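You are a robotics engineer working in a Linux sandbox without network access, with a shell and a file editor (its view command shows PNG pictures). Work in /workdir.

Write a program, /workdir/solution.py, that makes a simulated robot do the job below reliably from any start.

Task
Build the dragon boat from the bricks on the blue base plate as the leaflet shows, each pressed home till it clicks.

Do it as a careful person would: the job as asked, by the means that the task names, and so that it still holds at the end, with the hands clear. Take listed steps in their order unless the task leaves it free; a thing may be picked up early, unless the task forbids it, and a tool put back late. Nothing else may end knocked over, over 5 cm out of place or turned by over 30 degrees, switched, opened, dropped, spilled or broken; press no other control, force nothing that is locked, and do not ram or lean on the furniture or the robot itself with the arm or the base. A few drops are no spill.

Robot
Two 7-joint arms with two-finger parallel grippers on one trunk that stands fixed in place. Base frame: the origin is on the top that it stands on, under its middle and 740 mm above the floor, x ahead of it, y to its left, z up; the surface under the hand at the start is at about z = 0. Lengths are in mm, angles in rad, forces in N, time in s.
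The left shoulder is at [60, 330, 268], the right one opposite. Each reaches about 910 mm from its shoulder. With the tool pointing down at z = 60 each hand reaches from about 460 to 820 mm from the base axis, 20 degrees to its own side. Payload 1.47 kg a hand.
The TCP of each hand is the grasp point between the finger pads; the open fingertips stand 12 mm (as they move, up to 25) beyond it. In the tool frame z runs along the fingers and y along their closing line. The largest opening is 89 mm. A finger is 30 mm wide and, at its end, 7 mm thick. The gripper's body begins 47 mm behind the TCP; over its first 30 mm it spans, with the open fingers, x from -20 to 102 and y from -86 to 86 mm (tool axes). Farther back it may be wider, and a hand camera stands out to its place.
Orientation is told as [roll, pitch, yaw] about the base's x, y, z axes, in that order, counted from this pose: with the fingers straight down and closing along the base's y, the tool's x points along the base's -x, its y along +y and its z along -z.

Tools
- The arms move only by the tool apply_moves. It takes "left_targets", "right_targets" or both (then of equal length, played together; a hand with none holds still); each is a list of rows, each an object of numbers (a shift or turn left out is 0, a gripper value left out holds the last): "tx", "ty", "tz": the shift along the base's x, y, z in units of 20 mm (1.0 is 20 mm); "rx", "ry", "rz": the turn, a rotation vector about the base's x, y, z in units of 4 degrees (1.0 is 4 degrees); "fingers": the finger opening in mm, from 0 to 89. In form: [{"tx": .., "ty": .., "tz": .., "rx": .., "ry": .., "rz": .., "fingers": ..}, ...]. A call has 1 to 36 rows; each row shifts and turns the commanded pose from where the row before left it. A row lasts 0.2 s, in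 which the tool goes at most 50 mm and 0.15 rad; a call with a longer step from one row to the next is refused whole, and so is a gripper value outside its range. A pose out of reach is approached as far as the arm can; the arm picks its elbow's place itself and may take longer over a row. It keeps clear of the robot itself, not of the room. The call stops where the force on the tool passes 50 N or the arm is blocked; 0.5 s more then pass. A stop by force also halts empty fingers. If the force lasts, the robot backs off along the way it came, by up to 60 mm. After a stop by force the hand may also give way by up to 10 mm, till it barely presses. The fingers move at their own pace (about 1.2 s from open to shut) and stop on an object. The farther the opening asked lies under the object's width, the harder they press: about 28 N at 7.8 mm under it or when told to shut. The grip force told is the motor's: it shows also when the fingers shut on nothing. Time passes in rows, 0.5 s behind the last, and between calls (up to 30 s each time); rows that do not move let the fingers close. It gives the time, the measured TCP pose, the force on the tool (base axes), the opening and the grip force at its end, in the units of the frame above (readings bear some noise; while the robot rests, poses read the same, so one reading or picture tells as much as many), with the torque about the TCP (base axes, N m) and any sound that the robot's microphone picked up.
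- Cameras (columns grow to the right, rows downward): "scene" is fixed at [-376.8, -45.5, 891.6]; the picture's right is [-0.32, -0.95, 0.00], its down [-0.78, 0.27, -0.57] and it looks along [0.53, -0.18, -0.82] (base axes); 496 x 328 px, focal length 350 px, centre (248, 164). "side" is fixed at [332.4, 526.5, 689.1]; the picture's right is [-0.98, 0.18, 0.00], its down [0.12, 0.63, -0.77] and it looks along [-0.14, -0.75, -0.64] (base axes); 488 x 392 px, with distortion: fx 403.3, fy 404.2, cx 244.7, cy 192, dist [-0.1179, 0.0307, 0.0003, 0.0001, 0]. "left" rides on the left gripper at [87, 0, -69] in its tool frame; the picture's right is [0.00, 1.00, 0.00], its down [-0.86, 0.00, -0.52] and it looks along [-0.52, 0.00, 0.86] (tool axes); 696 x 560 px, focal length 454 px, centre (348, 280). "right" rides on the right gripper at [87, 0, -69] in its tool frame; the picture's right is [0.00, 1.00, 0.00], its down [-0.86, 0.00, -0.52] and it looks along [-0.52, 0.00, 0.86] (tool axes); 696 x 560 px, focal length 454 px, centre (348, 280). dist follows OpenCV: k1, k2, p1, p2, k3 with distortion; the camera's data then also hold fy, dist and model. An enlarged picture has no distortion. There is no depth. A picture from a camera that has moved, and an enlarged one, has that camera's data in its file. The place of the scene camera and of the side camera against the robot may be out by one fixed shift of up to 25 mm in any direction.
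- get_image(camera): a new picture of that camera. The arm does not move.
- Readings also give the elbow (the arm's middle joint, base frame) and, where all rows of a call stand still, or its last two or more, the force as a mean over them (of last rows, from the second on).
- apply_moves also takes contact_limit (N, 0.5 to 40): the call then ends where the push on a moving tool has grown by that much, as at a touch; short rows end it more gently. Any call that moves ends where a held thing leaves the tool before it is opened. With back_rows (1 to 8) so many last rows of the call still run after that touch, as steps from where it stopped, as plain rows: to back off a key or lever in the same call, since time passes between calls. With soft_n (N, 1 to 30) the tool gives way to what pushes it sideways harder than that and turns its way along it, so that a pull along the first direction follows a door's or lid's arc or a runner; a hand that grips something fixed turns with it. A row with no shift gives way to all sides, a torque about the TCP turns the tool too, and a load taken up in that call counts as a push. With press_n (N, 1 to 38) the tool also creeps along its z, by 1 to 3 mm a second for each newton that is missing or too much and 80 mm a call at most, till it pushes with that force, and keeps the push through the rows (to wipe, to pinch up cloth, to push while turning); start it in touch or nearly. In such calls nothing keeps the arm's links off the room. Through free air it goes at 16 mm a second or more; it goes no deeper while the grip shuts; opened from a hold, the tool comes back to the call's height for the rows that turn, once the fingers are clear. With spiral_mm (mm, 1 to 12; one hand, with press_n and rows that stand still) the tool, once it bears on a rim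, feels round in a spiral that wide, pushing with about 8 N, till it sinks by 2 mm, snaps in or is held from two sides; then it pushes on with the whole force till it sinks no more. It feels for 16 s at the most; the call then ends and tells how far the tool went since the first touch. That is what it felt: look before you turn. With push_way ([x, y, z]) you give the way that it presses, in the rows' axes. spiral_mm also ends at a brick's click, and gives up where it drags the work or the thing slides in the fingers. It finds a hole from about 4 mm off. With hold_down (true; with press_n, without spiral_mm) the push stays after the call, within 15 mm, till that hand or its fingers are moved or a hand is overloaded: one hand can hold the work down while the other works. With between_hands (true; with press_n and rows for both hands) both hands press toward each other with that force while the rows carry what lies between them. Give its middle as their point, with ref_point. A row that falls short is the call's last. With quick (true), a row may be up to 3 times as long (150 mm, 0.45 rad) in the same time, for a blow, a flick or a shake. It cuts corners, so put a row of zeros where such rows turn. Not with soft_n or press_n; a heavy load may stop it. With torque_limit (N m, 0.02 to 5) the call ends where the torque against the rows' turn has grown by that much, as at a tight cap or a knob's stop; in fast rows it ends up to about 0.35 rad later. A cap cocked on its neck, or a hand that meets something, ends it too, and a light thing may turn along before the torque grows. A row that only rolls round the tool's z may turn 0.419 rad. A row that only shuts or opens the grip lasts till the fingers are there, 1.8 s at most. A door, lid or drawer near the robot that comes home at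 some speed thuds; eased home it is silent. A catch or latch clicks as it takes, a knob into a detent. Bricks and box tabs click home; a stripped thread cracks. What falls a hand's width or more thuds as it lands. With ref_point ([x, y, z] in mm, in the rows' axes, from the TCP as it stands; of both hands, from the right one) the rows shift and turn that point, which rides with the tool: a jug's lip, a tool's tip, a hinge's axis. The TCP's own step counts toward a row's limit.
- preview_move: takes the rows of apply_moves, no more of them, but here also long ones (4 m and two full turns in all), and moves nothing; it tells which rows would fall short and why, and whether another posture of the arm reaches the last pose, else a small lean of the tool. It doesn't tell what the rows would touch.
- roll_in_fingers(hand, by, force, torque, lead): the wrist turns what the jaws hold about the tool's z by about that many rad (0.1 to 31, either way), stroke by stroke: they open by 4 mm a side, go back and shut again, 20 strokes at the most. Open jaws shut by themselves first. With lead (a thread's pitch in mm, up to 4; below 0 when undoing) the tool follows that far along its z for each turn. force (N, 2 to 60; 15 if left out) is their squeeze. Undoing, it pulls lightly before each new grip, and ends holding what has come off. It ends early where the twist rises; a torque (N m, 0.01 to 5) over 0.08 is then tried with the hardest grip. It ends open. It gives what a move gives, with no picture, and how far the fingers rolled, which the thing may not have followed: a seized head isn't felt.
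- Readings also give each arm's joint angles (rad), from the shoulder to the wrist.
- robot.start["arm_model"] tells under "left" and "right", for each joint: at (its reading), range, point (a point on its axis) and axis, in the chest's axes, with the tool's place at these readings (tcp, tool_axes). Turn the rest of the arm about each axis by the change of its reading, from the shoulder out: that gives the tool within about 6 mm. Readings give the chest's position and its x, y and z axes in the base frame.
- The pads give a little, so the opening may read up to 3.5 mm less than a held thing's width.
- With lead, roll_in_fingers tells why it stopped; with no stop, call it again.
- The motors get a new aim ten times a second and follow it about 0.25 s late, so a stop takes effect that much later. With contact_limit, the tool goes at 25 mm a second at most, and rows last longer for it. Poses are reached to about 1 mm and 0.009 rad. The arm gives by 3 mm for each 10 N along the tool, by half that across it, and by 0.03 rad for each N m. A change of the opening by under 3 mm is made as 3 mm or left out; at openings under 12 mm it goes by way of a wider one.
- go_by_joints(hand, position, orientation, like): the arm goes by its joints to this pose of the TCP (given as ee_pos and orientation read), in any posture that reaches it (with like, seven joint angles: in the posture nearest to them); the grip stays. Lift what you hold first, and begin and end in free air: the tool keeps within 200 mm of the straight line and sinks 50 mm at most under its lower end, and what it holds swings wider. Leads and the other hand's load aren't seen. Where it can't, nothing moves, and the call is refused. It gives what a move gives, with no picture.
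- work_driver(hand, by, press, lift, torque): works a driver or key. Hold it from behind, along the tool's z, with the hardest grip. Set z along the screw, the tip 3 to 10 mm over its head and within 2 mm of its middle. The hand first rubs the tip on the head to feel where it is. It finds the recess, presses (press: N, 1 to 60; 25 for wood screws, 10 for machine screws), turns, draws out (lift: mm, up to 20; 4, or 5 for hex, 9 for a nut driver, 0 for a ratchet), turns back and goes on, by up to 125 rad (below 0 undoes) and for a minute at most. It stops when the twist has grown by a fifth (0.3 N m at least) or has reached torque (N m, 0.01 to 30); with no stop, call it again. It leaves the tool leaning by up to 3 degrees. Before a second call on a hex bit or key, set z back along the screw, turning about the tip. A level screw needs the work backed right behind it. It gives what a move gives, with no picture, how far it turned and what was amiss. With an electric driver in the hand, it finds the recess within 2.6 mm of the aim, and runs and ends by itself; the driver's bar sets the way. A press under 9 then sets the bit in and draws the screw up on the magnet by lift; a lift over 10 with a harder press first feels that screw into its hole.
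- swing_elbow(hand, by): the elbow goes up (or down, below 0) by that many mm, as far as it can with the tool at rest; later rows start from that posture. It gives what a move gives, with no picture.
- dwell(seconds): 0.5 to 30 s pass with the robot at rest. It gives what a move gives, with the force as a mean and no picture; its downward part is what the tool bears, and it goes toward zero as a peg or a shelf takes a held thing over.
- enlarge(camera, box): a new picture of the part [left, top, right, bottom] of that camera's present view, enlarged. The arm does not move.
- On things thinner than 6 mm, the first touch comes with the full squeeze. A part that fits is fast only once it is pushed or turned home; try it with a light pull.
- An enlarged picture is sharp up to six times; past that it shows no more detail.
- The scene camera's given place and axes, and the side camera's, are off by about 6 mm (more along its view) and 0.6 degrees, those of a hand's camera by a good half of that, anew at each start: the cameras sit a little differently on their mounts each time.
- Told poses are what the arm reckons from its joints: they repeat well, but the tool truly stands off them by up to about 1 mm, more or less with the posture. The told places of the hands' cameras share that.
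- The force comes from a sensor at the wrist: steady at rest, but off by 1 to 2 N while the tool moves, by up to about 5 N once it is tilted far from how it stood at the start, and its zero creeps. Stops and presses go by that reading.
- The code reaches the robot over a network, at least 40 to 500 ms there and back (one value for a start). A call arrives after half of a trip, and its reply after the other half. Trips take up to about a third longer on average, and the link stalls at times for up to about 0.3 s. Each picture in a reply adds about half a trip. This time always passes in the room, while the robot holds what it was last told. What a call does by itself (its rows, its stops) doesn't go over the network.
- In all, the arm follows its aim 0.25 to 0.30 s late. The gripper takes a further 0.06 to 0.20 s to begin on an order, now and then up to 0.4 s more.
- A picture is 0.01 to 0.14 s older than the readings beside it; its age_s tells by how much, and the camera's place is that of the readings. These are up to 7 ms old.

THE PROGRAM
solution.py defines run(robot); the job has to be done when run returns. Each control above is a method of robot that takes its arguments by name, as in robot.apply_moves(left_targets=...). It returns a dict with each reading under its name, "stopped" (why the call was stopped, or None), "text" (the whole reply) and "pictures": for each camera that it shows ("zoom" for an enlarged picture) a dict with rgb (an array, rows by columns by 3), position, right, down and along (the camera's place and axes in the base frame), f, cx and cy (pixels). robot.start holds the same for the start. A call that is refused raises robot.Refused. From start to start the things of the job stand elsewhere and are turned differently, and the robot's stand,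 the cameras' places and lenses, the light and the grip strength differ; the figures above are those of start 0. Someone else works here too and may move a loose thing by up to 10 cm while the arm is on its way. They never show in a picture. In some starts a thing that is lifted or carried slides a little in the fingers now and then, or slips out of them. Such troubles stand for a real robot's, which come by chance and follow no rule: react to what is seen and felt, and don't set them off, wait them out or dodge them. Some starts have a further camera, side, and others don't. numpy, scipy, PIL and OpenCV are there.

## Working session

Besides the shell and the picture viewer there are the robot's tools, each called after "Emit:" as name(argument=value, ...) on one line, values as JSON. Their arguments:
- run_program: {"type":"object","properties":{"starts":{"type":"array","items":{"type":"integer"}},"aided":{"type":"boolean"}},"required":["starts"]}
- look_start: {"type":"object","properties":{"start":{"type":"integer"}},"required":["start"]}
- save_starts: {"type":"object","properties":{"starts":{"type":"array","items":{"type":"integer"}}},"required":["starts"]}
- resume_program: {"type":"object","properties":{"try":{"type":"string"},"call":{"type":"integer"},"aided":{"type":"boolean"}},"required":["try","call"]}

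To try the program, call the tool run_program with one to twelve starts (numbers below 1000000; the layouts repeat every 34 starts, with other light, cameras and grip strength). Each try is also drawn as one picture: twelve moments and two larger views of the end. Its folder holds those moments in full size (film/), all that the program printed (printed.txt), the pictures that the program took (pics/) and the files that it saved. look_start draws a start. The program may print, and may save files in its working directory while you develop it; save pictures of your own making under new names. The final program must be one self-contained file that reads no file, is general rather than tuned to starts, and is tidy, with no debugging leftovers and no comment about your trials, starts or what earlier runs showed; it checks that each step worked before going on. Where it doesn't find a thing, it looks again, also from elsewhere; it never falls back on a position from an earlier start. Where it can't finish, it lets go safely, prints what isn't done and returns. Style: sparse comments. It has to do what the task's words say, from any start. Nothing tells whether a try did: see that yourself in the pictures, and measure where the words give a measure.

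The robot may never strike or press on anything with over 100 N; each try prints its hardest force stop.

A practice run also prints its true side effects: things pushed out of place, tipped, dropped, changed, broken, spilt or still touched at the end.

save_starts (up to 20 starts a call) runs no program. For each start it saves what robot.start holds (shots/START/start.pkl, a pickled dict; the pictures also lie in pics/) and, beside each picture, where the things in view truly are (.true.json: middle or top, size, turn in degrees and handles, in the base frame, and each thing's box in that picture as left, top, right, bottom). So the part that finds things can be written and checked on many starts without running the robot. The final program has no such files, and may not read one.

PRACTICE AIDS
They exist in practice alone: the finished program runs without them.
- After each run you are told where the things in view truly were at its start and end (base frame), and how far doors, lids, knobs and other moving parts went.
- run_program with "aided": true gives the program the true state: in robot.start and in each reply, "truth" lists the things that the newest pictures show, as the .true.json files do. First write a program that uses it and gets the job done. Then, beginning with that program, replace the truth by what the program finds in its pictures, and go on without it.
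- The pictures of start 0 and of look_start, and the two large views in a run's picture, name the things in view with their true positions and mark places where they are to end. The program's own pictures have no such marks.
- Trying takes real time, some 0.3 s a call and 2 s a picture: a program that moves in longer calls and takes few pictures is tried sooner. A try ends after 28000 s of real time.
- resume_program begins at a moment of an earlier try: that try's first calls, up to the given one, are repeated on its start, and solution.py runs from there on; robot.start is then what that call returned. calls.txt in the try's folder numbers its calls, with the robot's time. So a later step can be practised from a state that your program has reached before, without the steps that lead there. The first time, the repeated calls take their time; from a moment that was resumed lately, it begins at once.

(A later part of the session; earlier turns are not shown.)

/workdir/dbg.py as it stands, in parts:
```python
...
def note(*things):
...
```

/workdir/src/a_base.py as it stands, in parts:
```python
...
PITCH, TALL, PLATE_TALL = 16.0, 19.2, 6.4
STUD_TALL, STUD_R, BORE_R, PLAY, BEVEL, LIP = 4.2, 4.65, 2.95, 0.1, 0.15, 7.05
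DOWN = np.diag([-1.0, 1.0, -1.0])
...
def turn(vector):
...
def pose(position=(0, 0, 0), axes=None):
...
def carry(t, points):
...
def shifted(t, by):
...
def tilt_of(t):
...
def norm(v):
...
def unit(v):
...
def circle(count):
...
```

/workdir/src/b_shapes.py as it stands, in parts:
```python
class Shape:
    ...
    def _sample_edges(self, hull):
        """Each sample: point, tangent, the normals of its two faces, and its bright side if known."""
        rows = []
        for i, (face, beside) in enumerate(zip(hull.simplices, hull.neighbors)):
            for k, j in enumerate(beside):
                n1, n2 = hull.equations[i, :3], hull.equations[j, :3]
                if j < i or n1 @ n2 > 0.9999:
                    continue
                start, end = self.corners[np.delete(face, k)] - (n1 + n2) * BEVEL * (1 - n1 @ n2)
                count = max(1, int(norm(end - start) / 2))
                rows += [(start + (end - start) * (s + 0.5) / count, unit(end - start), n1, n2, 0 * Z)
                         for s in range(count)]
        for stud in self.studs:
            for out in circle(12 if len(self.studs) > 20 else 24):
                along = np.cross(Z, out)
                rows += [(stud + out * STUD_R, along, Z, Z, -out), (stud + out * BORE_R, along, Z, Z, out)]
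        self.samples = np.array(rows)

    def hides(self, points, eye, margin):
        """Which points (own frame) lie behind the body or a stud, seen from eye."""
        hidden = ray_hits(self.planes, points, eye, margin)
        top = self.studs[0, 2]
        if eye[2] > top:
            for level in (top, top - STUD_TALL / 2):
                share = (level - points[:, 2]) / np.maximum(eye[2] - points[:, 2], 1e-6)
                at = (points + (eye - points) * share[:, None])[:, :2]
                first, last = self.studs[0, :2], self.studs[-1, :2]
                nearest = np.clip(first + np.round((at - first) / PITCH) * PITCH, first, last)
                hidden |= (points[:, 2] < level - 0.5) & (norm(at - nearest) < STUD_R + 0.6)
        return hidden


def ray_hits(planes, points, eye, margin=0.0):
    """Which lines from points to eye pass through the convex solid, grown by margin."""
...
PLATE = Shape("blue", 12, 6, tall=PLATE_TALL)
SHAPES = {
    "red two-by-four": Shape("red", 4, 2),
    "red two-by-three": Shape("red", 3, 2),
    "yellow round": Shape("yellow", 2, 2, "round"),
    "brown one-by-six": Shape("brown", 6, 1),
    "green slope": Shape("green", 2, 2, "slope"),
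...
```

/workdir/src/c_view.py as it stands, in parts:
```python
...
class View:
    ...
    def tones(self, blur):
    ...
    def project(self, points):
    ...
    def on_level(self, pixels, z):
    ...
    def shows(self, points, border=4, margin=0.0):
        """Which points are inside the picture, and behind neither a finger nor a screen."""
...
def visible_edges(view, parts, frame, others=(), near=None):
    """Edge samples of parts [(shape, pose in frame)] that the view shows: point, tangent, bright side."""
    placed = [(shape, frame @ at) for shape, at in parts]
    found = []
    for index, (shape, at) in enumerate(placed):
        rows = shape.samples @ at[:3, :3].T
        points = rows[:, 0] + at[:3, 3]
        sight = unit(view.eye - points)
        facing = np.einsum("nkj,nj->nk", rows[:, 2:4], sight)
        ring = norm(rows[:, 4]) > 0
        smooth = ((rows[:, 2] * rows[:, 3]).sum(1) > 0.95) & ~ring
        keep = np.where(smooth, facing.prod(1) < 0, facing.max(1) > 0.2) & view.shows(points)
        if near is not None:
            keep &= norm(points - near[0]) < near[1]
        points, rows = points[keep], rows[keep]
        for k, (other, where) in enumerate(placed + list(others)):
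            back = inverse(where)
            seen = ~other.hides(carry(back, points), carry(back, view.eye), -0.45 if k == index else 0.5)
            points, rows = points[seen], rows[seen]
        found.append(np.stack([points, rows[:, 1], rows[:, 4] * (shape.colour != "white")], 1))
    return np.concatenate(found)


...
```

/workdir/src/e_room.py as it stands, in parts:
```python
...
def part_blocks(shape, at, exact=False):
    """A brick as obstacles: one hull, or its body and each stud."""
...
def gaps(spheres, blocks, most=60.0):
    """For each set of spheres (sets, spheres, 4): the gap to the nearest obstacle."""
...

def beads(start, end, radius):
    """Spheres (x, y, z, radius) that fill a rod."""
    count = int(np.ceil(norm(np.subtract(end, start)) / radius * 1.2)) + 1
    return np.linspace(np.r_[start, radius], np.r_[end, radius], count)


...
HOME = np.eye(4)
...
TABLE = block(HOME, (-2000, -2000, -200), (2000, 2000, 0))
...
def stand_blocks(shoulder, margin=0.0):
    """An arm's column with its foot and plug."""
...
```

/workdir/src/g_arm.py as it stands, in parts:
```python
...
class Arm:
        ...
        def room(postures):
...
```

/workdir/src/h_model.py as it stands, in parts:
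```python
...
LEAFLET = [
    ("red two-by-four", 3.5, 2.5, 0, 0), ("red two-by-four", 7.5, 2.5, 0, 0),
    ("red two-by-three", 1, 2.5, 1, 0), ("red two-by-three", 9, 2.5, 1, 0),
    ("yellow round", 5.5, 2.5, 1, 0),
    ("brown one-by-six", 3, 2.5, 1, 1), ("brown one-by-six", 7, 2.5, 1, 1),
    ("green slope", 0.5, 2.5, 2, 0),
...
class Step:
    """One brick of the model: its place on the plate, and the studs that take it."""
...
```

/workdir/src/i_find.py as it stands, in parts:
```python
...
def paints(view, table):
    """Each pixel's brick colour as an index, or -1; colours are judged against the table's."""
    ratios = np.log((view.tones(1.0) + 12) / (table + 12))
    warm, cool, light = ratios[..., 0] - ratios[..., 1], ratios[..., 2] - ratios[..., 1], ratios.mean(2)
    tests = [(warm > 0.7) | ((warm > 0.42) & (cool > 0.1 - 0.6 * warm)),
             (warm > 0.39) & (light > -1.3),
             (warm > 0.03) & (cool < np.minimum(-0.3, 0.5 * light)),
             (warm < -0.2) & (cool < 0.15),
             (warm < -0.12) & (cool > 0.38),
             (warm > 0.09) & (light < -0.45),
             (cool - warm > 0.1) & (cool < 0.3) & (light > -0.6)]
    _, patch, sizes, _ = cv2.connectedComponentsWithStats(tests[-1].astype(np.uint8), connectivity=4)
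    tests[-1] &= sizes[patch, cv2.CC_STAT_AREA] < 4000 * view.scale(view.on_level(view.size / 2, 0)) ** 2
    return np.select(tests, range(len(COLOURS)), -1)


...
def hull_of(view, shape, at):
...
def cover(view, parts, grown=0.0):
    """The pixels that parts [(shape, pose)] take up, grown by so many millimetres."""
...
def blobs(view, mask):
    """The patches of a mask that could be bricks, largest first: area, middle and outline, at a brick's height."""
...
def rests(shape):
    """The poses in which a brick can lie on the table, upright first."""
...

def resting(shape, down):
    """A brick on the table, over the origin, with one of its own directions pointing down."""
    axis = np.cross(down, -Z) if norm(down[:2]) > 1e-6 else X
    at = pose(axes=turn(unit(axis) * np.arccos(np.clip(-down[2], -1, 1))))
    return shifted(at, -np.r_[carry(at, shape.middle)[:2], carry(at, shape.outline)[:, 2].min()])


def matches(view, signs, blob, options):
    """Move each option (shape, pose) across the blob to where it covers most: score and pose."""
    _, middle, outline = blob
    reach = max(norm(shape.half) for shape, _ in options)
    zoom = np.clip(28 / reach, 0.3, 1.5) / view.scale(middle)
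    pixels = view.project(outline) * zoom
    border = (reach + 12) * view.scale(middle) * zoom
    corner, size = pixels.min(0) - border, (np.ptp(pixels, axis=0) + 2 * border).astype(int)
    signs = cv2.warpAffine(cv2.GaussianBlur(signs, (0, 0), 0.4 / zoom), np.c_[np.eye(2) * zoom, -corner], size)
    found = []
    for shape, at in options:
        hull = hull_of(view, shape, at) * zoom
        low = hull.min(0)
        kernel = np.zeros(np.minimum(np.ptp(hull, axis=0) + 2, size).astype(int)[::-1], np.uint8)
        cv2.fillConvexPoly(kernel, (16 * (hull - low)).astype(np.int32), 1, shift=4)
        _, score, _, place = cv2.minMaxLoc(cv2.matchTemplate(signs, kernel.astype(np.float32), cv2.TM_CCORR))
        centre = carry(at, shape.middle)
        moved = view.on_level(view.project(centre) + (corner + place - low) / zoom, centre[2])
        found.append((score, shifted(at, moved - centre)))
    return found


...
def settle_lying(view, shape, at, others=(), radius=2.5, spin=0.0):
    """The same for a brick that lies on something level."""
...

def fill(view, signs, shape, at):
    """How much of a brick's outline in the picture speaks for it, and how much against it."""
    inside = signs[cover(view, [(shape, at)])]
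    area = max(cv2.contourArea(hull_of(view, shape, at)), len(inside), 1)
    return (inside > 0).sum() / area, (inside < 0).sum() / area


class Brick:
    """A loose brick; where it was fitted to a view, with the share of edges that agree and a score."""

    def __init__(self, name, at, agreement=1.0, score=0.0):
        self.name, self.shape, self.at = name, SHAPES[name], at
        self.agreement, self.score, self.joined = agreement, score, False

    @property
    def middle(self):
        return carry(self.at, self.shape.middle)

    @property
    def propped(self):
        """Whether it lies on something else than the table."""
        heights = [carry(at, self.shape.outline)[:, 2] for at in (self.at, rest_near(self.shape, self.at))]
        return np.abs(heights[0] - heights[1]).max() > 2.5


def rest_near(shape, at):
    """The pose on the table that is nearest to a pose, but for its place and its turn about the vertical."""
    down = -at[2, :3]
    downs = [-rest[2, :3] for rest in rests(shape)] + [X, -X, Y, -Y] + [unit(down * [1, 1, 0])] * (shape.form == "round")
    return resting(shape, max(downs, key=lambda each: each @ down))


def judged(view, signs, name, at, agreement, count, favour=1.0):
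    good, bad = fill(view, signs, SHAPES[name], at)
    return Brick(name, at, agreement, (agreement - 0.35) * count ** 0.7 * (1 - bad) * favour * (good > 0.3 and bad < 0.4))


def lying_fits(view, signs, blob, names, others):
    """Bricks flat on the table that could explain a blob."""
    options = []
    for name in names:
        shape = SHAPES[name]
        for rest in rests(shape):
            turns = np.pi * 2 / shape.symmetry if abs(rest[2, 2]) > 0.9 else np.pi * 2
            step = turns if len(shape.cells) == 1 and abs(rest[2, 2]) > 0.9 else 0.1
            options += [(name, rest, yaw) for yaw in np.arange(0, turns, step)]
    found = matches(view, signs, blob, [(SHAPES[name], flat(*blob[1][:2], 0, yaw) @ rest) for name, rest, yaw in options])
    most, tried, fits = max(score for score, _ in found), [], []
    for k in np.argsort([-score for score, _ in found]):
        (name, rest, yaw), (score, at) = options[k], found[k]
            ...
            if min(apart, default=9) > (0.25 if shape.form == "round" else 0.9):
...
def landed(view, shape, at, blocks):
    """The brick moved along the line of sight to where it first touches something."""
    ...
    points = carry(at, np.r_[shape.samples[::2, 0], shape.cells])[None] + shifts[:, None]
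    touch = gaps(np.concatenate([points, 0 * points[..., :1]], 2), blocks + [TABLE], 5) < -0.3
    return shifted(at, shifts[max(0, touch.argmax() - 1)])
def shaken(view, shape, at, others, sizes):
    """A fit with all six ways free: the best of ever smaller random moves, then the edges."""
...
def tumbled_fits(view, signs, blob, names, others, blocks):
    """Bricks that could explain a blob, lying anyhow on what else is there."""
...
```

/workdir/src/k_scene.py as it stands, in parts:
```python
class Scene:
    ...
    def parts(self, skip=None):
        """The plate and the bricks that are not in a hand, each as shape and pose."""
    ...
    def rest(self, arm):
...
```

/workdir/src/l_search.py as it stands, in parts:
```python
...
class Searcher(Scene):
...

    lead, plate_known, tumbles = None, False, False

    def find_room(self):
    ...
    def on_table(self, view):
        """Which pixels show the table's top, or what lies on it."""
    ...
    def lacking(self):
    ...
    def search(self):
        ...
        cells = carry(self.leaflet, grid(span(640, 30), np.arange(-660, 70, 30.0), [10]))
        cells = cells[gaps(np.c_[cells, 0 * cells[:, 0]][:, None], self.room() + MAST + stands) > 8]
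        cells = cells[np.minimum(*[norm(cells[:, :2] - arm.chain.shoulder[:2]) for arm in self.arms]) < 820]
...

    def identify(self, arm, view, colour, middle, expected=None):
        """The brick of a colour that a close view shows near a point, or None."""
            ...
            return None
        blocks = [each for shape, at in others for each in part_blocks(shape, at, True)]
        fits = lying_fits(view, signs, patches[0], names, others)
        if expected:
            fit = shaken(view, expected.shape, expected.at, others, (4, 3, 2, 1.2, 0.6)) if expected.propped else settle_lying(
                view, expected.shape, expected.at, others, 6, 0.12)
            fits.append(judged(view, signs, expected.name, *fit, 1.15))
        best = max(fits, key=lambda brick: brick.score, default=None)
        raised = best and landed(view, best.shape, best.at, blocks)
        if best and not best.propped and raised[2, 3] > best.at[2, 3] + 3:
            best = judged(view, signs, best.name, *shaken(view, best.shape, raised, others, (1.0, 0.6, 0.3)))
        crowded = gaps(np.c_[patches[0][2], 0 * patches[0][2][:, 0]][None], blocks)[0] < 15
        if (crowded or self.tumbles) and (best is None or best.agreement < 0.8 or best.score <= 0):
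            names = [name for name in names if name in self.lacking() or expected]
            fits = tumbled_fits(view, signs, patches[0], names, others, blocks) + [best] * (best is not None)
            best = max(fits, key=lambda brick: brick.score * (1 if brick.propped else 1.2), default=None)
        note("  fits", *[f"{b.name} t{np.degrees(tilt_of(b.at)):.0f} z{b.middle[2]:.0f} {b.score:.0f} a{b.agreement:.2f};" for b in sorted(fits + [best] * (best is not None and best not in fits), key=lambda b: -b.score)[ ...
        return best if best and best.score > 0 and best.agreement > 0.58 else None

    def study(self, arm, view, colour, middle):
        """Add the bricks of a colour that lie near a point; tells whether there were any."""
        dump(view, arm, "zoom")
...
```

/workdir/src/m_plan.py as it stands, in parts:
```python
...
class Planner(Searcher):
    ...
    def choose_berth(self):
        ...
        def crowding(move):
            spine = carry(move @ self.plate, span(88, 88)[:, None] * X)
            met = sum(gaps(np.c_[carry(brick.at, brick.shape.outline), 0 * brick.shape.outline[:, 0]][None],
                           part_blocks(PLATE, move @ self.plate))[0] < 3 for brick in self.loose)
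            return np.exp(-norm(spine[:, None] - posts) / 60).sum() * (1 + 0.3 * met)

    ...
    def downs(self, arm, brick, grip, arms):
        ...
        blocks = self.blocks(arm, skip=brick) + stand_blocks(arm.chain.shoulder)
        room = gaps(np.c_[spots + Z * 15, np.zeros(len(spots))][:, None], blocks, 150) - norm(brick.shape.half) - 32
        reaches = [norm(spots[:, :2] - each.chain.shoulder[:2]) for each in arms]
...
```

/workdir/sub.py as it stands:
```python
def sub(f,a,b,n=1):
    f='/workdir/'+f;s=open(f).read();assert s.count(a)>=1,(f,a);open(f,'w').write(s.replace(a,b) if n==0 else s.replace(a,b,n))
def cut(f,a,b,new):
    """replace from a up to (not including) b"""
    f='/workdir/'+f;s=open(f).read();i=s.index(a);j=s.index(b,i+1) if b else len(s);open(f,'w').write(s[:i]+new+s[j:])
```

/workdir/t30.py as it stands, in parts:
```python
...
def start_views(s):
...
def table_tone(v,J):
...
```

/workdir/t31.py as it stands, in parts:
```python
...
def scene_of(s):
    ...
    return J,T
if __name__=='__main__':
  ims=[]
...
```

View /workdir/o.png

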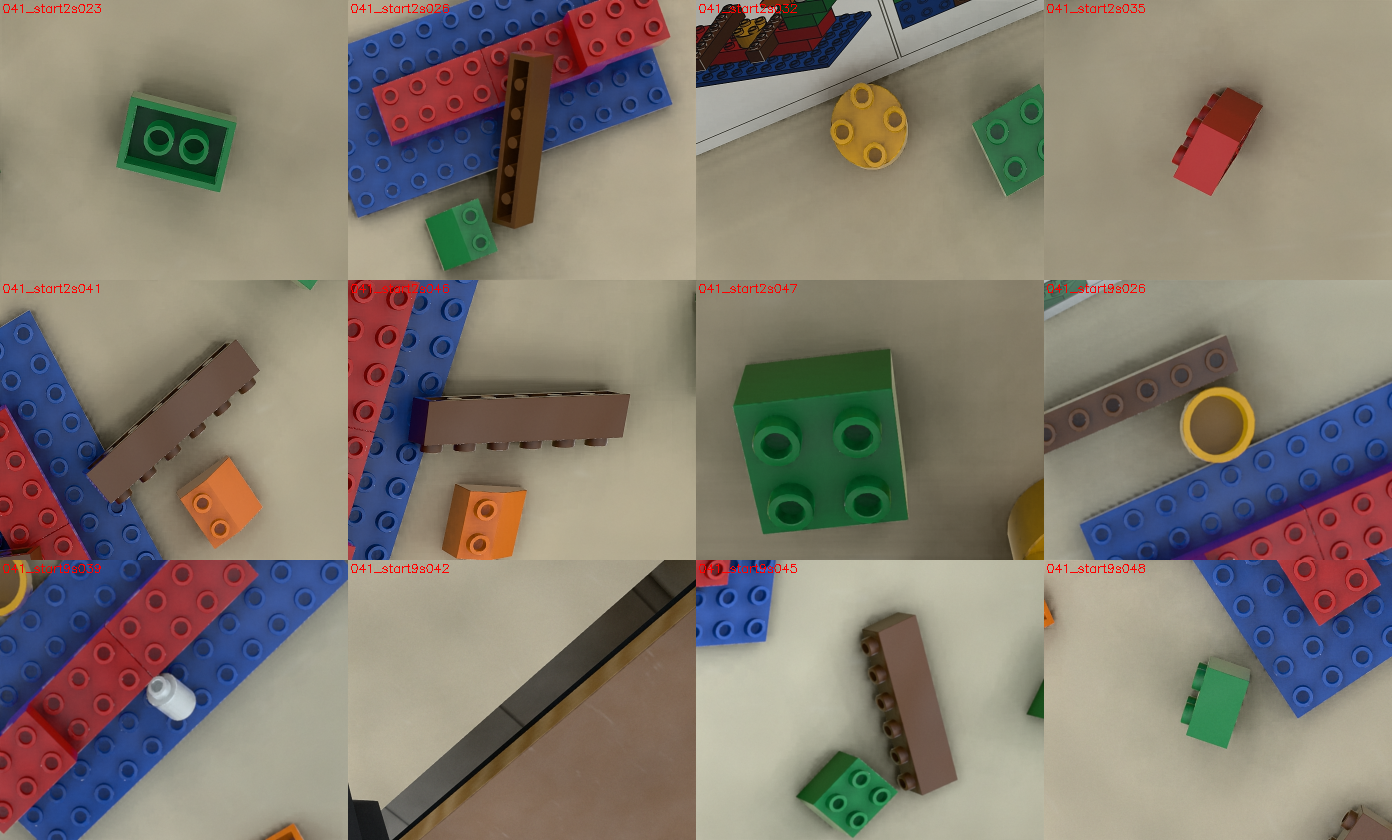

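```bash
cd /workdir
cat t30.py | head -30; cat t16.py | head -30; python - <<'E'
from sub import *
sub('src/b_shapes.py','''        self.samples = np.array(rows)
''','''        self.samples = np.array(rows)
        self.tumbled = np.r_[self.samples[norm(self.samples[:, 4]) == 0], self._hidden_edges()]

    def _hidden_edges(self):
        """What shows of a brick that is not upright: its studs from the side, and the rim of its hollow."""
        rows, outs = [], circle(16)
        for stud in self.studs:
            for out, following in zip(outs, np.roll(outs, 1, 0)):
                along = np.cross(Z, out)
                rows += [(stud + out * STUD_R, along, Z, out, 0 * Z), (stud + out * BORE_R, along, Z, Z, 0 * Z)]
                rows += [(stud + unit(out + following) * STUD_R - Z * z, Z, out, following, 0 * Z) for z in (1, 3)]
        for point, along, first, second, _ in self.samples:
            inner = point - (first + second + Z) * WALL
            if min(first[2], second[2]) < -0.99 and (np.abs(inner[:2]) < self.half - WALL + 0.1).all():
                rows.append((inner, along, -Z, -Z, 0 * Z))
        return rows
''')
sub('src/a_base.py','''STUD_TALL, STUD_R, BORE_R, PLAY, BEVEL, LIP = 4.2, 4.65, 2.95, 0.1, 0.15, 7.05''','''STUD_TALL, STUD_R, BORE_R = 4.2, 4.65, 2.95
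PLAY, BEVEL, LIP, WALL = 0.1, 0.15, 7.05, 2.8''')
sub('src/c_view.py','''        rows = shape.samples @ at[:3, :3].T''','''        rows = (shape.samples if at[2, 2] > 0.9 else shape.tumbled) @ at[:3, :3].T''')
sub('src/c_view.py','''        ring = norm(rows[:, 4]) > 0
        smooth = ((rows[:, 2] * rows[:, 3]).sum(1) > 0.95) & ~ring
''','''        smooth = np.abs((rows[:, 2] * rows[:, 3]).sum(1) - 0.95) < 0.049
''')
E
cat > t35.py <<'E'
from t31 import *
G=lying_fits.__globals__
def job(f):
    v,d=lds(f);s=int(f.split('start')[1].split('/')[0]);J=scene_of(s);S=d['state'];J.leaflet,J.plate=S['leaflet'],S['plate'];J.done=[]
    for e in S['done']: J.done.append(Step([x for x in LEAFLET if x==e][0],J.done))
    J.loose=[Brick(n,at) for n,at in S['loose']];J.plate_known=True;a=J.arms[0];a.table=d['table'];return v,d,J,a
CASES=[(2,23,'green'),(2,26,'brown'),(2,32,'yellow'),(2,35,'red'),(2,38,'white'),(2,41,'brown'),(2,42,'brown'),(2,43,'brown'),(2,46,'brown'),(9,26,'yellow'),(9,32,'orange'),(9,36,'white'),(9,39,'white'),(9,42,'brown'),(9,45,'brown'),(9,48,'green')]
if __name__=='__main__':
  ims=[]
  for k in [int(x) for x in sys.argv[1:]] or range(len(CASES)):
    s,n,col=CASES[k];f=glob.glob(f'runs/041_start{s}/s{n:03d}*')[0];v,d,J,a=job(f);c=v.on_level(v.size/2,12)
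    t=min([t for t in d['truth'] if col in t['name']],key=lambda t:norm(v.project(np.array(t['centre'],float))-v.size/2))
    L=[];G['note']=lambda *a:L.append(' '.join(map(str,a[1:]))) if 'fits' in a[0] else None
    t0=time.time();r=J.identify(a,v,col,c)
    print(k,s,n,'true',t['centre'],t['tilt'],'|',None if r is None else (carry(r.at,Z*11.7).round(),round(np.degrees(tilt_of(r.at)))),'%.0fs'%(time.time()-t0),L and L[0].replace('two-by-','').replace('one-by-','').replace(col+' ',''))
    im=np.ascontiguousarray(v.rgb[...,::-1])
    for sh,at in J.parts(): cv2.polylines(im,[hull_of(v,sh,at).astype(np.int32)],True,(255,255,0),1)
    if r:
        for p in v.project(visible_edges(v,[(r.shape,r.at)],HOME,J.parts())[:,0]): cv2.circle(im,tuple(p.round().astype(int).tolist()),2,(255,0,255),-1)
    ims.append(cv2.resize(im,(348,280),interpolation=cv2.INTER_AREA))
  ims+=[ims[0]*0]*(-len(ims)%4);cv2.imwrite('o.png',np.vstack([np.hstack(ims[i:i+4]) for i in range(0,len(ims),4)]))
E
timeout 550 python t35.py
```

```text
from t29 import *
from t14 import FakeRobot,from_truth,setq
def start_views(s):
    st=pickle.load(open(f'shots/{s}/start.pkl','rb'));J=Planner(FakeRobot(st));from_truth(J,ov.truth(s));out=[]
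    for a in J.arms:
        v=View(a.blank,a.tool@a.mount,a.tool,a.opening);o=J.other(a)
        v.screens=MAST+stand_blocks(a.chain.shoulder)+stand_blocks(o.chain.shoulder)+J.room()+a.blocks(a.joints,0)[:6]+o.blocks(o.joints,0)
        out.append(v)
    return J,out
def table_tone(v,J):
    px=grid(np.arange(0,v.size[0],8),np.arange(0,v.size[1],8));P=v.on_level(px,0);L=carry(inverse(J.leaflet),P)
    ok=v.shows(P,2,8)&(np.abs(L[:,0])<640)&(L[:,1]>-670)&(L[:,1]<100)
    return np.median(v.rgb[px[ok,1],px[ok,0]],0) if ok.sum()>50 else None
if __name__=='__main__':
  rows=[]
  for s in range(40):
    if s==25: continue
    J,vs=start_views(s)
    if s in (0,1,2,3,4,6,9): vs+=[lds(f)[0] for f in sorted(glob.glob(f'runs/*_start{s}/s00[345]_*.pkl'))[:3] if 'zoom' not in f]
    for v in vs:
        tone=table_tone(v,J)
        if tone is None: continue
        for sh,at in [(b.shape,b.at) for b in J.loose]+[(PLATE,J.plate)]:
            P=carry(at,sh.middle+(sh.corners-sh.middle)*.55)
            if not v.shows(carry(at,sh.corners),10,15).all(): continue
            m=np.zeros(v.rgb.shape[:2],np.uint8);cv2.fillConvexPoly(m,cv2.convexHull(v.project(P).round().astype(np.int32)),1)
            px=v.tones(1.0)[m>0];rows.append((sh.colour,s,tone,px[np.random.randint(0,len(px),30)]))
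  pickle.dump(rows,open('cols.pkl','wb'))
  im=np.full((700,1400,3),40,np.uint8);C=dict(red=(0,0,255),green=(0,255,0),blue=(255,80,0),yellow=(0,255,255),orange=(0,140,255),brown=(90,120,170),white=(255,255,255))
  for c,s,tone,px in rows:
from devv import *
import glob
def ldv(f):
    d=pickle.load(open(f,'rb'));d['rgb']=cv2.imdecode(d['rgb'],1)
    return View(dict(rgb=d['rgb'],f=d['f'],cx=d['centre'][0]+.5,cy=d['centre'][1]+.5),d['camera'],d['tool'],d['opening']),d
def show(f):
    v,d=ldv(f);steps=model_steps();built=[(PLATE,HOME)]+[(s.shape,s.at) for s in steps[:d['n']]];sh=steps[d['n']].shape;at=v.tool@d['held']
    return draw(v,[visible_edges(v,[(sh,HOME)],at),visible_edges(v,built,d['P'],[(sh,at)])],k=1)
if __name__=='__main__':
    ims=[cv2.resize(show(f),(int(sys.argv[2]),int(int(sys.argv[2])*.8))) for f in sys.argv[3:]];n=int(sys.argv[1])
    while len(ims)%n: ims.append(0*ims[0])
    cv2.imwrite('o.png',np.vstack([np.hstack(ims[i:i+n]) for i in range(0,len(ims),n)]))
0 2 23 true [500.0, -306.0, 12.0] 180 | (array([ 498., -303.,   12.]), 180) 1s three t180 z14 15 a0.86; three t90 z16 -0 a0.34; three t90 z16 -2 a0.29;
1 2 26 true [293.0, -225.0, 27.0] 137 | (array([ 293., -224.,   27.]), 136) 8s six t136 z28 22 a0.78; six t134 z30 17 a0.66; six t126 z37 13 a0.60;
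2 2 32 true [475.0, -141.0, 12.0] 0 | (array([ 476., -139.,   12.]), 0) 2s round t0 z10 16 a0.73; round t0 z10 16 a0.72; round t180 z14 1 a0.41;
3 2 35 true [-25.0, -161.0, 24.0] 90 | (array([ -28., -160.,   24.]), 90) 1s three t90 z24 11 a0.68; three t90 z24 3 a0.43; three t90 z16 -1 a0.31;
4 2 38 true [-56.0, -210.0, 8.0] 90 | (array([ -59., -208.,    8.]), 90) 1s round t90 z8 9 a0.77; round t90 z8 8 a0.74; round t90 z8 5 a0.56;
5 2 41 true [399.0, -289.0, 14.0] 90 | None 1s six t90 z48 -0 a0.00; six t90 z71 -0 a0.00;
6 2 42 true [399.0, -289.0, 14.0] 90 | None 1s six t90 z48 0 a0.35; six t90 z48 -0 a0.20; six t90 z48 -0 a0.07;
7 2 43 true [290.0, -212.0, 24.0] 90 | None 7s six t80 z73 4 a0.51; six t98 z63 4 a0.53; six t73 z69 1 a0.39;
8 2 46 true [399.0, -289.0, 14.0] 90 | (array([ 396., -288.,   12.]), 90) 8s six t90 z12 14 a0.73; six t90 z13 13 a0.72; six t89 z18 10 a0.62;
9 9 26 true [377.0, 147.0, 13.0] 175 | (array([379., 146.,  31.]), 175) 9s round t175 z33 6 a0.60; round t164 z33 4 a0.55; round t162 z34 4 a0.55;
10 9 32 true [184.0, 132.0, 6.0] 140 | (array([179., 128.,   7.]), 140) 1s slope t140 z8 13 a0.79; slope t180 z14 1 a0.39; slope t90 z16 0 a0.37;
11 9 36 true [140.0, 298.0, 8.0] 90 | (array([138., 296.,   8.]), 90) 1s round t90 z8 7 a0.76; round t90 z8 7 a0.76; round t90 z8 4 a0.65;
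12 9 39 true [289.0, 119.0, 20.0] 43 | (array([287., 117.,  22.]), 43) 4s round t43 z20 7 a0.67; round t120 z27 1 a0.40; round t154 z36 1 a0.40;
13 9 42 true [241.0, -59.0, 8.0] 90 | None 0s []
14 9 45 true [241.0, -59.0, 8.0] 90 | (array([240., -63.,   8.]), 90) 8s six t90 z8 24 a0.79; six t91 z10 23 a0.76; six t91 z10 23 a0.76;
15 9 48 true [247.0, 49.0, 16.0] 90 | (array([245.,  46.,  17.]), 91) 6s two t91 z17 10 a0.84; two t91 z17 10 a0.84; two t91 z17 10 a0.83;
```

View /workdir/o.png

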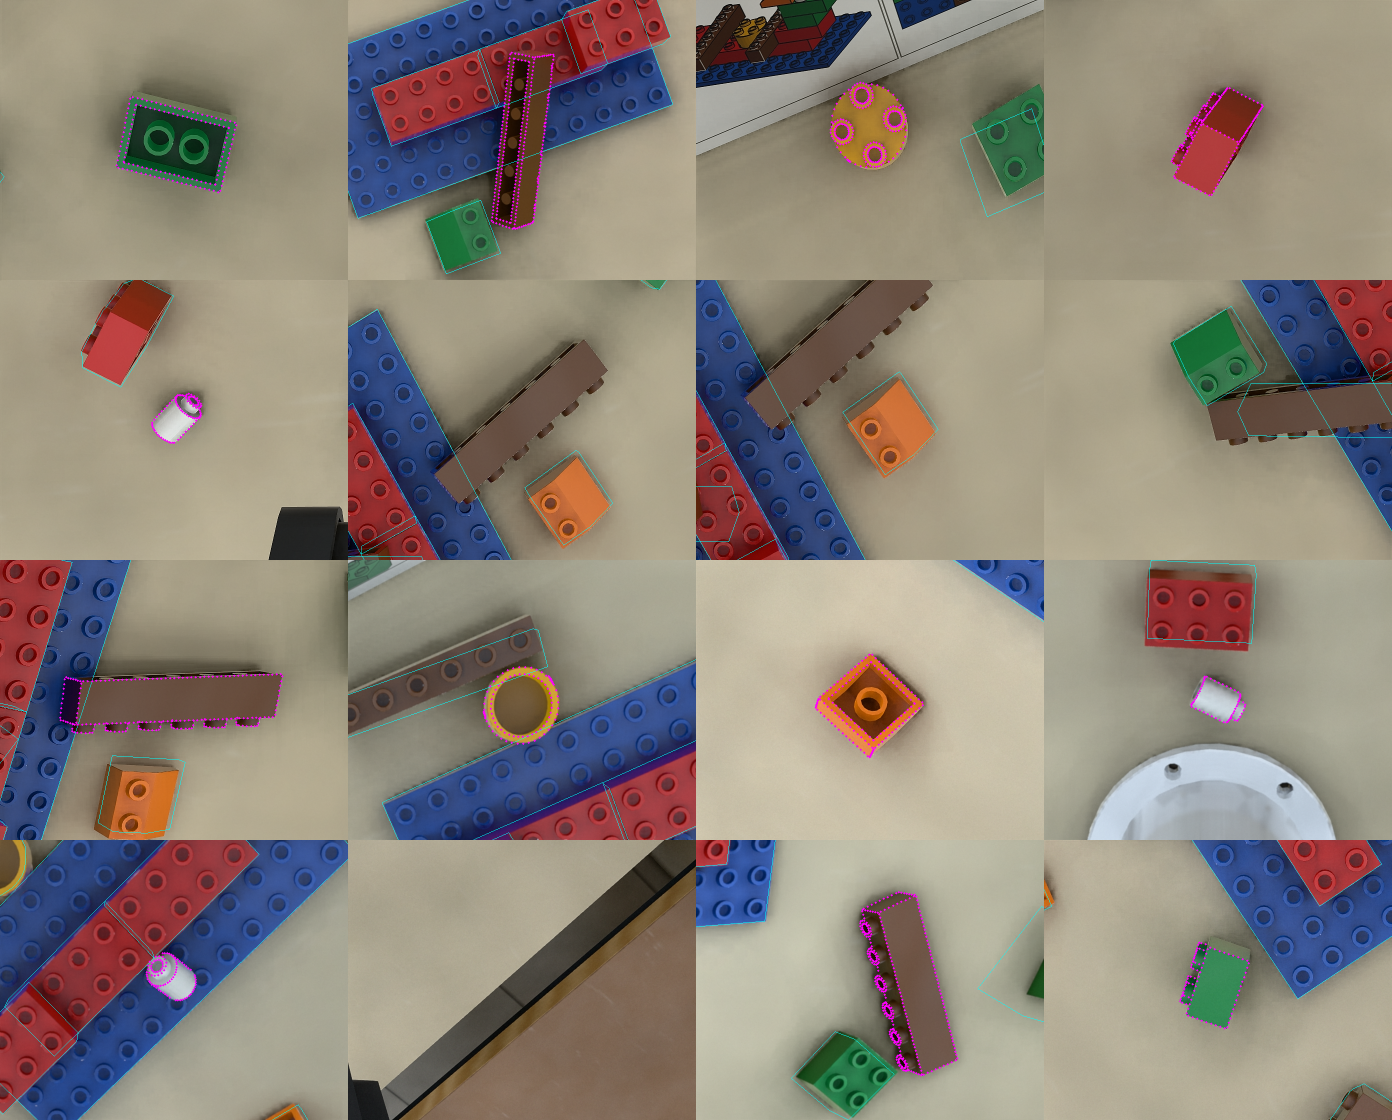

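```bash
cd /workdir && cat > t36.py <<'E'
from t35 import *
ims=[]
for k in (5,7,8,14,9,3):
    s,n,col=CASES[k];f=glob.glob(f'runs/041_start{s}/s{n:03d}*')[0];v,d,J,a=job(f)
    r=np.log((v.tones(1.0)+12)/(a.table+12));c=(v.size/2).astype(int)
    p=r[c[1]-5:c[1]+5,c[0]-5:c[0]+5].mean((0,1));print(k,a.table,v.rgb[c[1],c[0]],'warm %.2f cool %.2f light %.2f'%(p[0]-p[1],p[2]-p[1],p.mean()))
    for im in (v.rgb[...,::-1],PAL[paints(v,a.table)]): ims.append(cv2.resize(im,(348,280),interpolation=cv2.INTER_AREA))
cv2.imwrite('o.png',np.vstack([np.hstack(ims[i:i+4]) for i in range(0,len(ims),4)]))
E
python t36.py
```

```text
5 [149. 141. 119.] [103  80  69] warm 0.16 cool 0.02 light -0.44
7 [149. 141. 119.] [93 69 57] warm 0.20 cool -0.02 light -0.58
8 [170. 161. 136.] [103  79  64] warm 0.19 cool -0.02 light -0.59
14 [168. 167. 148.] [108 106  92] warm 0.02 cool -0.02 light -0.44
9 [159. 158. 140.] [114  91  60] warm 0.20 cool -0.24 light -0.51
3 [153. 145. 122.] [177  60  61] warm 0.91 cool 0.16 light -0.41
```

View /workdir/o.png

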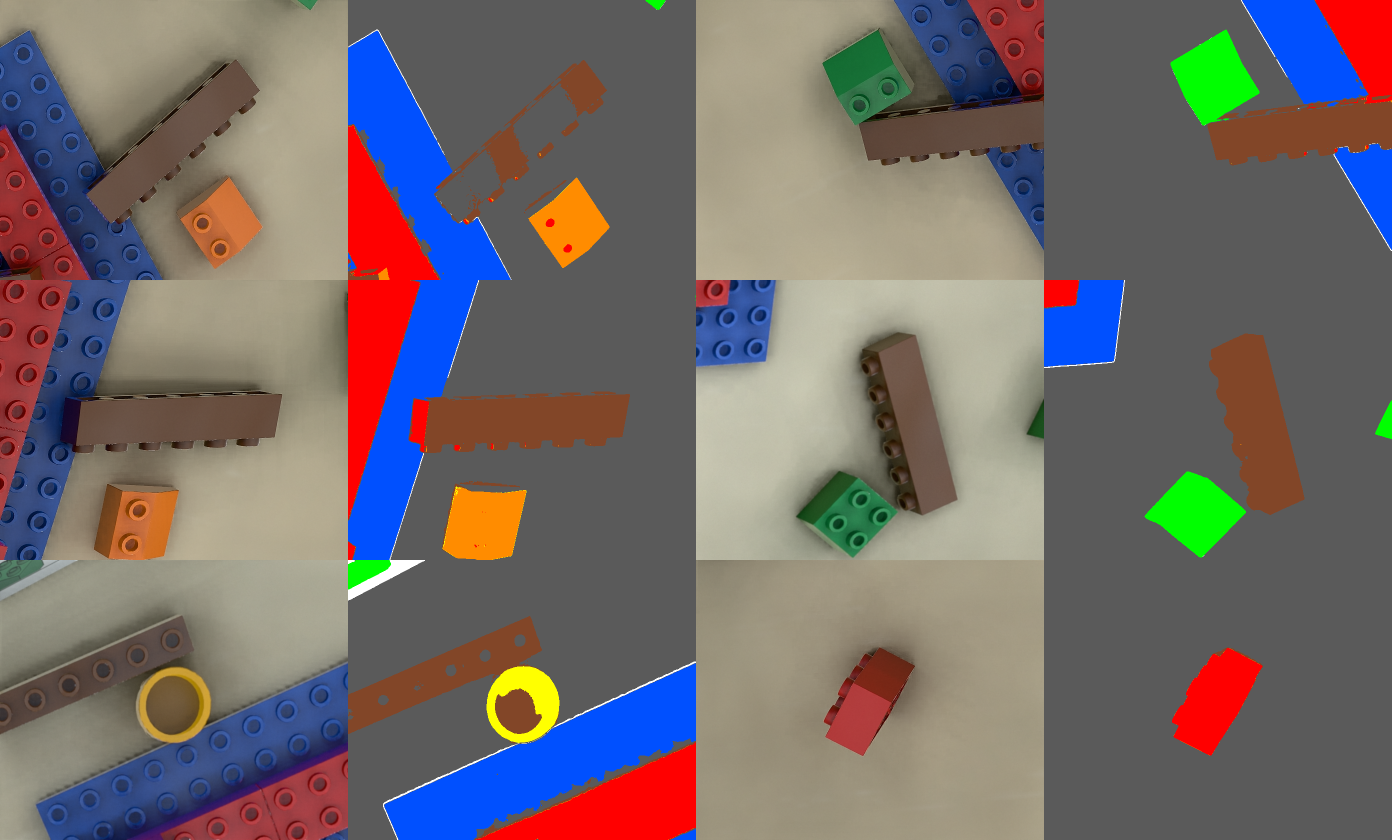

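```bash
cd /workdir && cat > t37.py <<'E'
from t35 import *
tot={}
views=[]
for s in range(0,34):
    if s==25: continue
    J,vs=start_views(s)
    for v in vs:
        tone=table_tone(v,J)
        if tone is not None: views.append((J,v,tone))
for name,rule in dict(old=lambda w,l:(w>.09)&(l<-.45),a=lambda w,l:(w>.09)&(l<1.6*w-.6),b=lambda w,l:(w>.08)&(l<2*w-.55),c=lambda w,l:(w>.1)&(l<-.2)).items():
    false=0;cov=[]
    for J,v,tone in views:
        r=np.log((v.tones(1.0)+12)/(tone+12));lab=paints(v,tone);m=rule(r[...,0]-r[...,1],r.mean(2))&((lab<0)|(lab==5))
        br=[(b.shape,b.at) for b in J.loose if b.shape.colour=='brown']
        false+=len([b for b in blobs(v,m&J.on_table(v)&~cover(v,br,8)) if b[0]<7000])
        for sh,at in br:
            if v.shows(carry(at,sh.corners),10,15).all(): cov.append(m[cover(v,[(sh,at)])].mean())
    print(name,false,len(views),np.percentile(cov,[0,5,25,50]))
E
python t37.py
```

```text
old 58 66 [0.67 0.67 0.8  0.83]
a 72 66 [0.67 0.67 0.8  0.83]
b 87 66 [0.69 0.69 0.82 0.83]
c 67 66 [0.65 0.66 0.78 0.82]
```

```bash
cd /workdir && python - <<'E'
from sub import *
sub('src/i_find.py','(warm > 0.09) & (light < -0.45),','(warm > 0.1) & (light < -0.25),')
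cut('src/i_find.py','def resting(shape, down):','def matches(','''def resting(shape, down, at=HOME):
    """A brick tipped from a pose till one of its own directions points down, and set on the table."""
    way = at[:3, :3] @ down
    axis = np.cross(way, -Z) if norm(way[:2]) > 1e-6 else X
    tipped = pose(axes=turn(unit(axis) * np.arccos(np.clip(-way[2], -1, 1))) @ at[:3, :3])
    shift = carry(at, shape.middle) - carry(tipped, shape.middle)
    return shifted(tipped, np.r_[shift[:2], -carry(tipped, shape.outline)[:, 2].min()])


def rest_near(shape, at):
    """The pose of rest on the table that is nearest to a pose."""
    down = -at[2, :3]
    downs = [-rest[2, :3] for rest in rests(shape)] + [-X, -Y] + [X] * (shape.form != "slope")
    downs += [unit(down * [1, 1, 0])] * (shape.form == "round")
    return resting(shape, max(downs, key=lambda each: each @ down), at)


''')
cut('src/i_find.py','def fill(view','def lying_fits(','''def fill(view, signs, shape, at):
    """How much of a brick's outline speaks for it, how much against it, and how much of its colour lies round it."""
    inside = signs[cover(view, [(shape, at)])]
    beside = signs[cover(view, [(shape, at)], 5) & ~cover(view, [(shape, at)], 2)]
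    area = max(cv2.contourArea(hull_of(view, shape, at)), len(inside), 1)
    return (inside > 0).sum() / area, (inside < 0).sum() / area, (beside > 0).sum() / (len(beside) + 1)


class Brick:
    """A loose brick; where it was fitted to a view, with the share of edges that agree and a score."""

    def __init__(self, name, at, agreement=1.0, score=0.0):
        self.name, self.shape, self.at = name, SHAPES[name], at
        self.agreement, self.score = agreement, score
        self.joined, self.tipping = False, None

    @property
    def middle(self):
        return carry(self.at, self.shape.middle)

    @property
    def propped(self):
        """Whether it lies on something else than the table."""
        now, level = (carry(at, self.shape.outline) for at in (self.at, rest_near(self.shape, self.at)))
        return norm(now - level).max() > 2.5

    @property
    def ready(self):
        return tilt_of(self.at) < 0.3 and not self.propped


def judged(view, signs, name, at, agreement, count, favour=1.0):
    good, bad, spilt = fill(view, signs, SHAPES[name], at)
    likely = favour * (1 - bad) * max(0, 1 - 2 * spilt) * (good > 0.3 and bad < 0.4)
    return Brick(name, at, agreement, (agreement - 0.35) * count ** 0.7 * likely)


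''')
sub('src/i_find.py','blocks + [TABLE], 5) < -0.3','blocks + [TABLE], 5) < -0.6')
sub('src/l_search.py','    lead, plate_known, tumbles = None, False, False\n','    lead, plate_known = None, False\n')
cut('src/l_search.py','        blocks = [each for shape, at in others for each in part_blocks(shape, at, True)]','        note("  fits"','''        fits = lying_fits(view, signs, patches[0], names, others)
        if expected and expected.propped:
            fit = shaken(view, expected.shape, expected.at, others, (4, 3, 2, 1.2, 0.6))
            fits.append(judged(view, signs, expected.name, *fit, 1.15))
        elif expected:
            fit = settle_lying(view, expected.shape, expected.at, others, 6, 0.12)
            fits.append(judged(view, signs, expected.name, *fit, 1.15))
        best = max(fits, key=lambda brick: brick.score, default=None)
        ground = self.ground()
        if best and not best.propped:
            raised = landed(view, best.shape, best.at, ground)
            if raised[2, 3] > best.at[2, 3] + 3:
                best = judged(view, signs, best.name, *shaken(view, best.shape, raised, others, (1.0, 0.6, 0.3)))
        near = ground + [each for shape, at in others for each in part_blocks(shape, at)]
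        if gaps(dots(patches[0][2]), near + self.room()).min() < 15 and (best is None or best.agreement < 0.72 or best.score <= 0):
            names = [name for name in names if name in self.lacking() or expected]
            fits = tumbled_fits(view, signs, patches[0], names, others, ground) + [best] * (best is not None)
            best = max(fits, key=lambda brick: brick.score * (1 if brick.propped else 1.2), default=None)
''')
sub('src/l_search.py','''    def identify(self''','''    def ground(self):
        """What a fallen brick may lie on, but for the table: the model and the feet of the columns."""
        model = self.parts()[:len(self.built) * (self.plate is not None)]
        feet = [stand_blocks(arm.chain.shoulder)[1] for arm in self.arms]
        return feet + [each for shape, at in model for each in part_blocks(shape, at, True)]

    def identify(self''')
sub('src/e_room.py','''def beads(''','''def dots(points):
    """Points as sets of one sphere each, of no size."""
    return np.c_[points, np.zeros(len(points))][:, None]


def beads(''')
sub('src/l_search.py','gaps(np.c_[cells, 0 * cells[:, 0]][:, None], ','gaps(dots(cells), ')
sub('src/m_plan.py','gaps(np.c_[spots + Z * 15, np.zeros(len(spots))][:, None], ','gaps(dots(spots + Z * 15), ')
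cut('src/m_plan.py','            met = sum(gaps(','            return np.exp(-norm(spine','''            met = sum(gaps(dots(carry(brick.at, brick.shape.outline)), part_blocks(PLATE, move @ self.plate)).min() < 3
                      for brick in self.loose)
''')
E
timeout 550 python t35.py; timeout 300 python t34.py runs/036_start* runs/039_start* 2>&1 | tail -8
```

```text
0 2 23 true [500.0, -306.0, 12.0] 180 | (array([ 498., -303.,   12.]), 180) 1s three t180 z14 15 a0.86; three t90 z16 -0 a0.34; slope t140 z8 -1 a0.28;
1 2 26 true [293.0, -225.0, 27.0] 137 | (array([ 293., -225.,   26.]), 136) 8s six t136 z28 21 a0.78; six t134 z30 16 a0.66; six t126 z36 11 a0.59;
2 2 32 true [475.0, -141.0, 12.0] 0 | (array([ 476., -139.,   12.]), 0) 2s round t0 z10 16 a0.73; round t0 z10 16 a0.72; round t180 z14 1 a0.41;
3 2 35 true [-25.0, -161.0, 24.0] 90 | (array([ -28., -160.,   24.]), 90) 1s three t90 z24 11 a0.68; three t90 z24 3 a0.43; three t90 z16 -1 a0.31;
4 2 38 true [-56.0, -210.0, 8.0] 90 | (array([ -59., -208.,    8.]), 90) 1s round t90 z8 9 a0.77; round t90 z8 8 a0.74; round t90 z8 5 a0.56;
5 2 41 true [399.0, -289.0, 14.0] 90 | (array([ 397., -286.,   13.]), 90) 1s six t90 z13 13 a0.75; six t90 z8 9 a0.63; six t90 z8 -2 a0.30;
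6 2 42 true [399.0, -289.0, 14.0] 90 | (array([ 397., -285.,   16.]), 91) 7s six t91 z17 11 a0.72; six t92 z14 10 a0.70; six t92 z15 10 a0.68;
7 2 43 true [290.0, -212.0, 24.0] 90 | None 7s six t80 z49 3 a0.53; six t80 z48 3 a0.56; six t97 z45 -0 a0.25;
8 2 46 true [399.0, -289.0, 14.0] 90 | (array([ 396., -288.,   13.]), 90) 8s six t90 z13 15 a0.78; six t89 z18 9 a0.61; six t89 z17 9 a0.61;
9 9 26 true [377.0, 147.0, 13.0] 175 | (array([376., 146.,  14.]), 175) 8s round t175 z16 7 a0.70; round t171 z16 7 a0.67; round t170 z13 7 a0.62;
10 9 32 true [184.0, 132.0, 6.0] 140 | (array([179., 128.,   7.]), 140) 1s slope t140 z8 13 a0.79; slope t180 z14 1 a0.38; slope t90 z16 0 a0.37;
11 9 36 true [140.0, 298.0, 8.0] 90 | (array([138., 296.,   8.]), 90) 1s round t90 z8 7 a0.76; round t90 z8 7 a0.76; round t90 z8 4 a0.65;
12 9 39 true [289.0, 119.0, 20.0] 43 | (array([287., 117.,  22.]), 43) 4s round t43 z20 7 a0.67; round t29 z21 3 a0.48; round t125 z29 1 a0.40;
13 9 42 true [241.0, -59.0, 8.0] 90 | None 0s []
14 9 45 true [241.0, -59.0, 8.0] 90 | (array([240., -63.,   8.]), 90) 1s six t90 z8 24 a0.79; six t90 z8 9 a0.53; six t180 z14 -2 a0.29;
15 9 48 true [247.0, 49.0, 16.0] 90 | (array([245.,  47.,  16.]), 90) 1s two t90 z16 8 a0.74; slope t90 z16 5 a0.70; slope t90 z16 2 a0.47;
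ok  036_start6/s021 red two-by-fou 0 [ 1. -1.] 0 0.8s four t0 z9 37 a0.79; four t180 z14 3 a0.41; three t180 z14 -1 a0.32;
ok  036_start6/s022 red two-by-thr 0 [-2.  1.] 0 0.6s three t0 z9 29 a0.76; four t0 z9 15 a0.59; three t180 z14 4 a0.45;
BAD 036_start6/s023 red two-by-thr 32 [54. -5.] -8 13.3s three t0 z18 13 a0.65; three t1 z17 13 a0.64; three t0 z17 13 a0.64;
```

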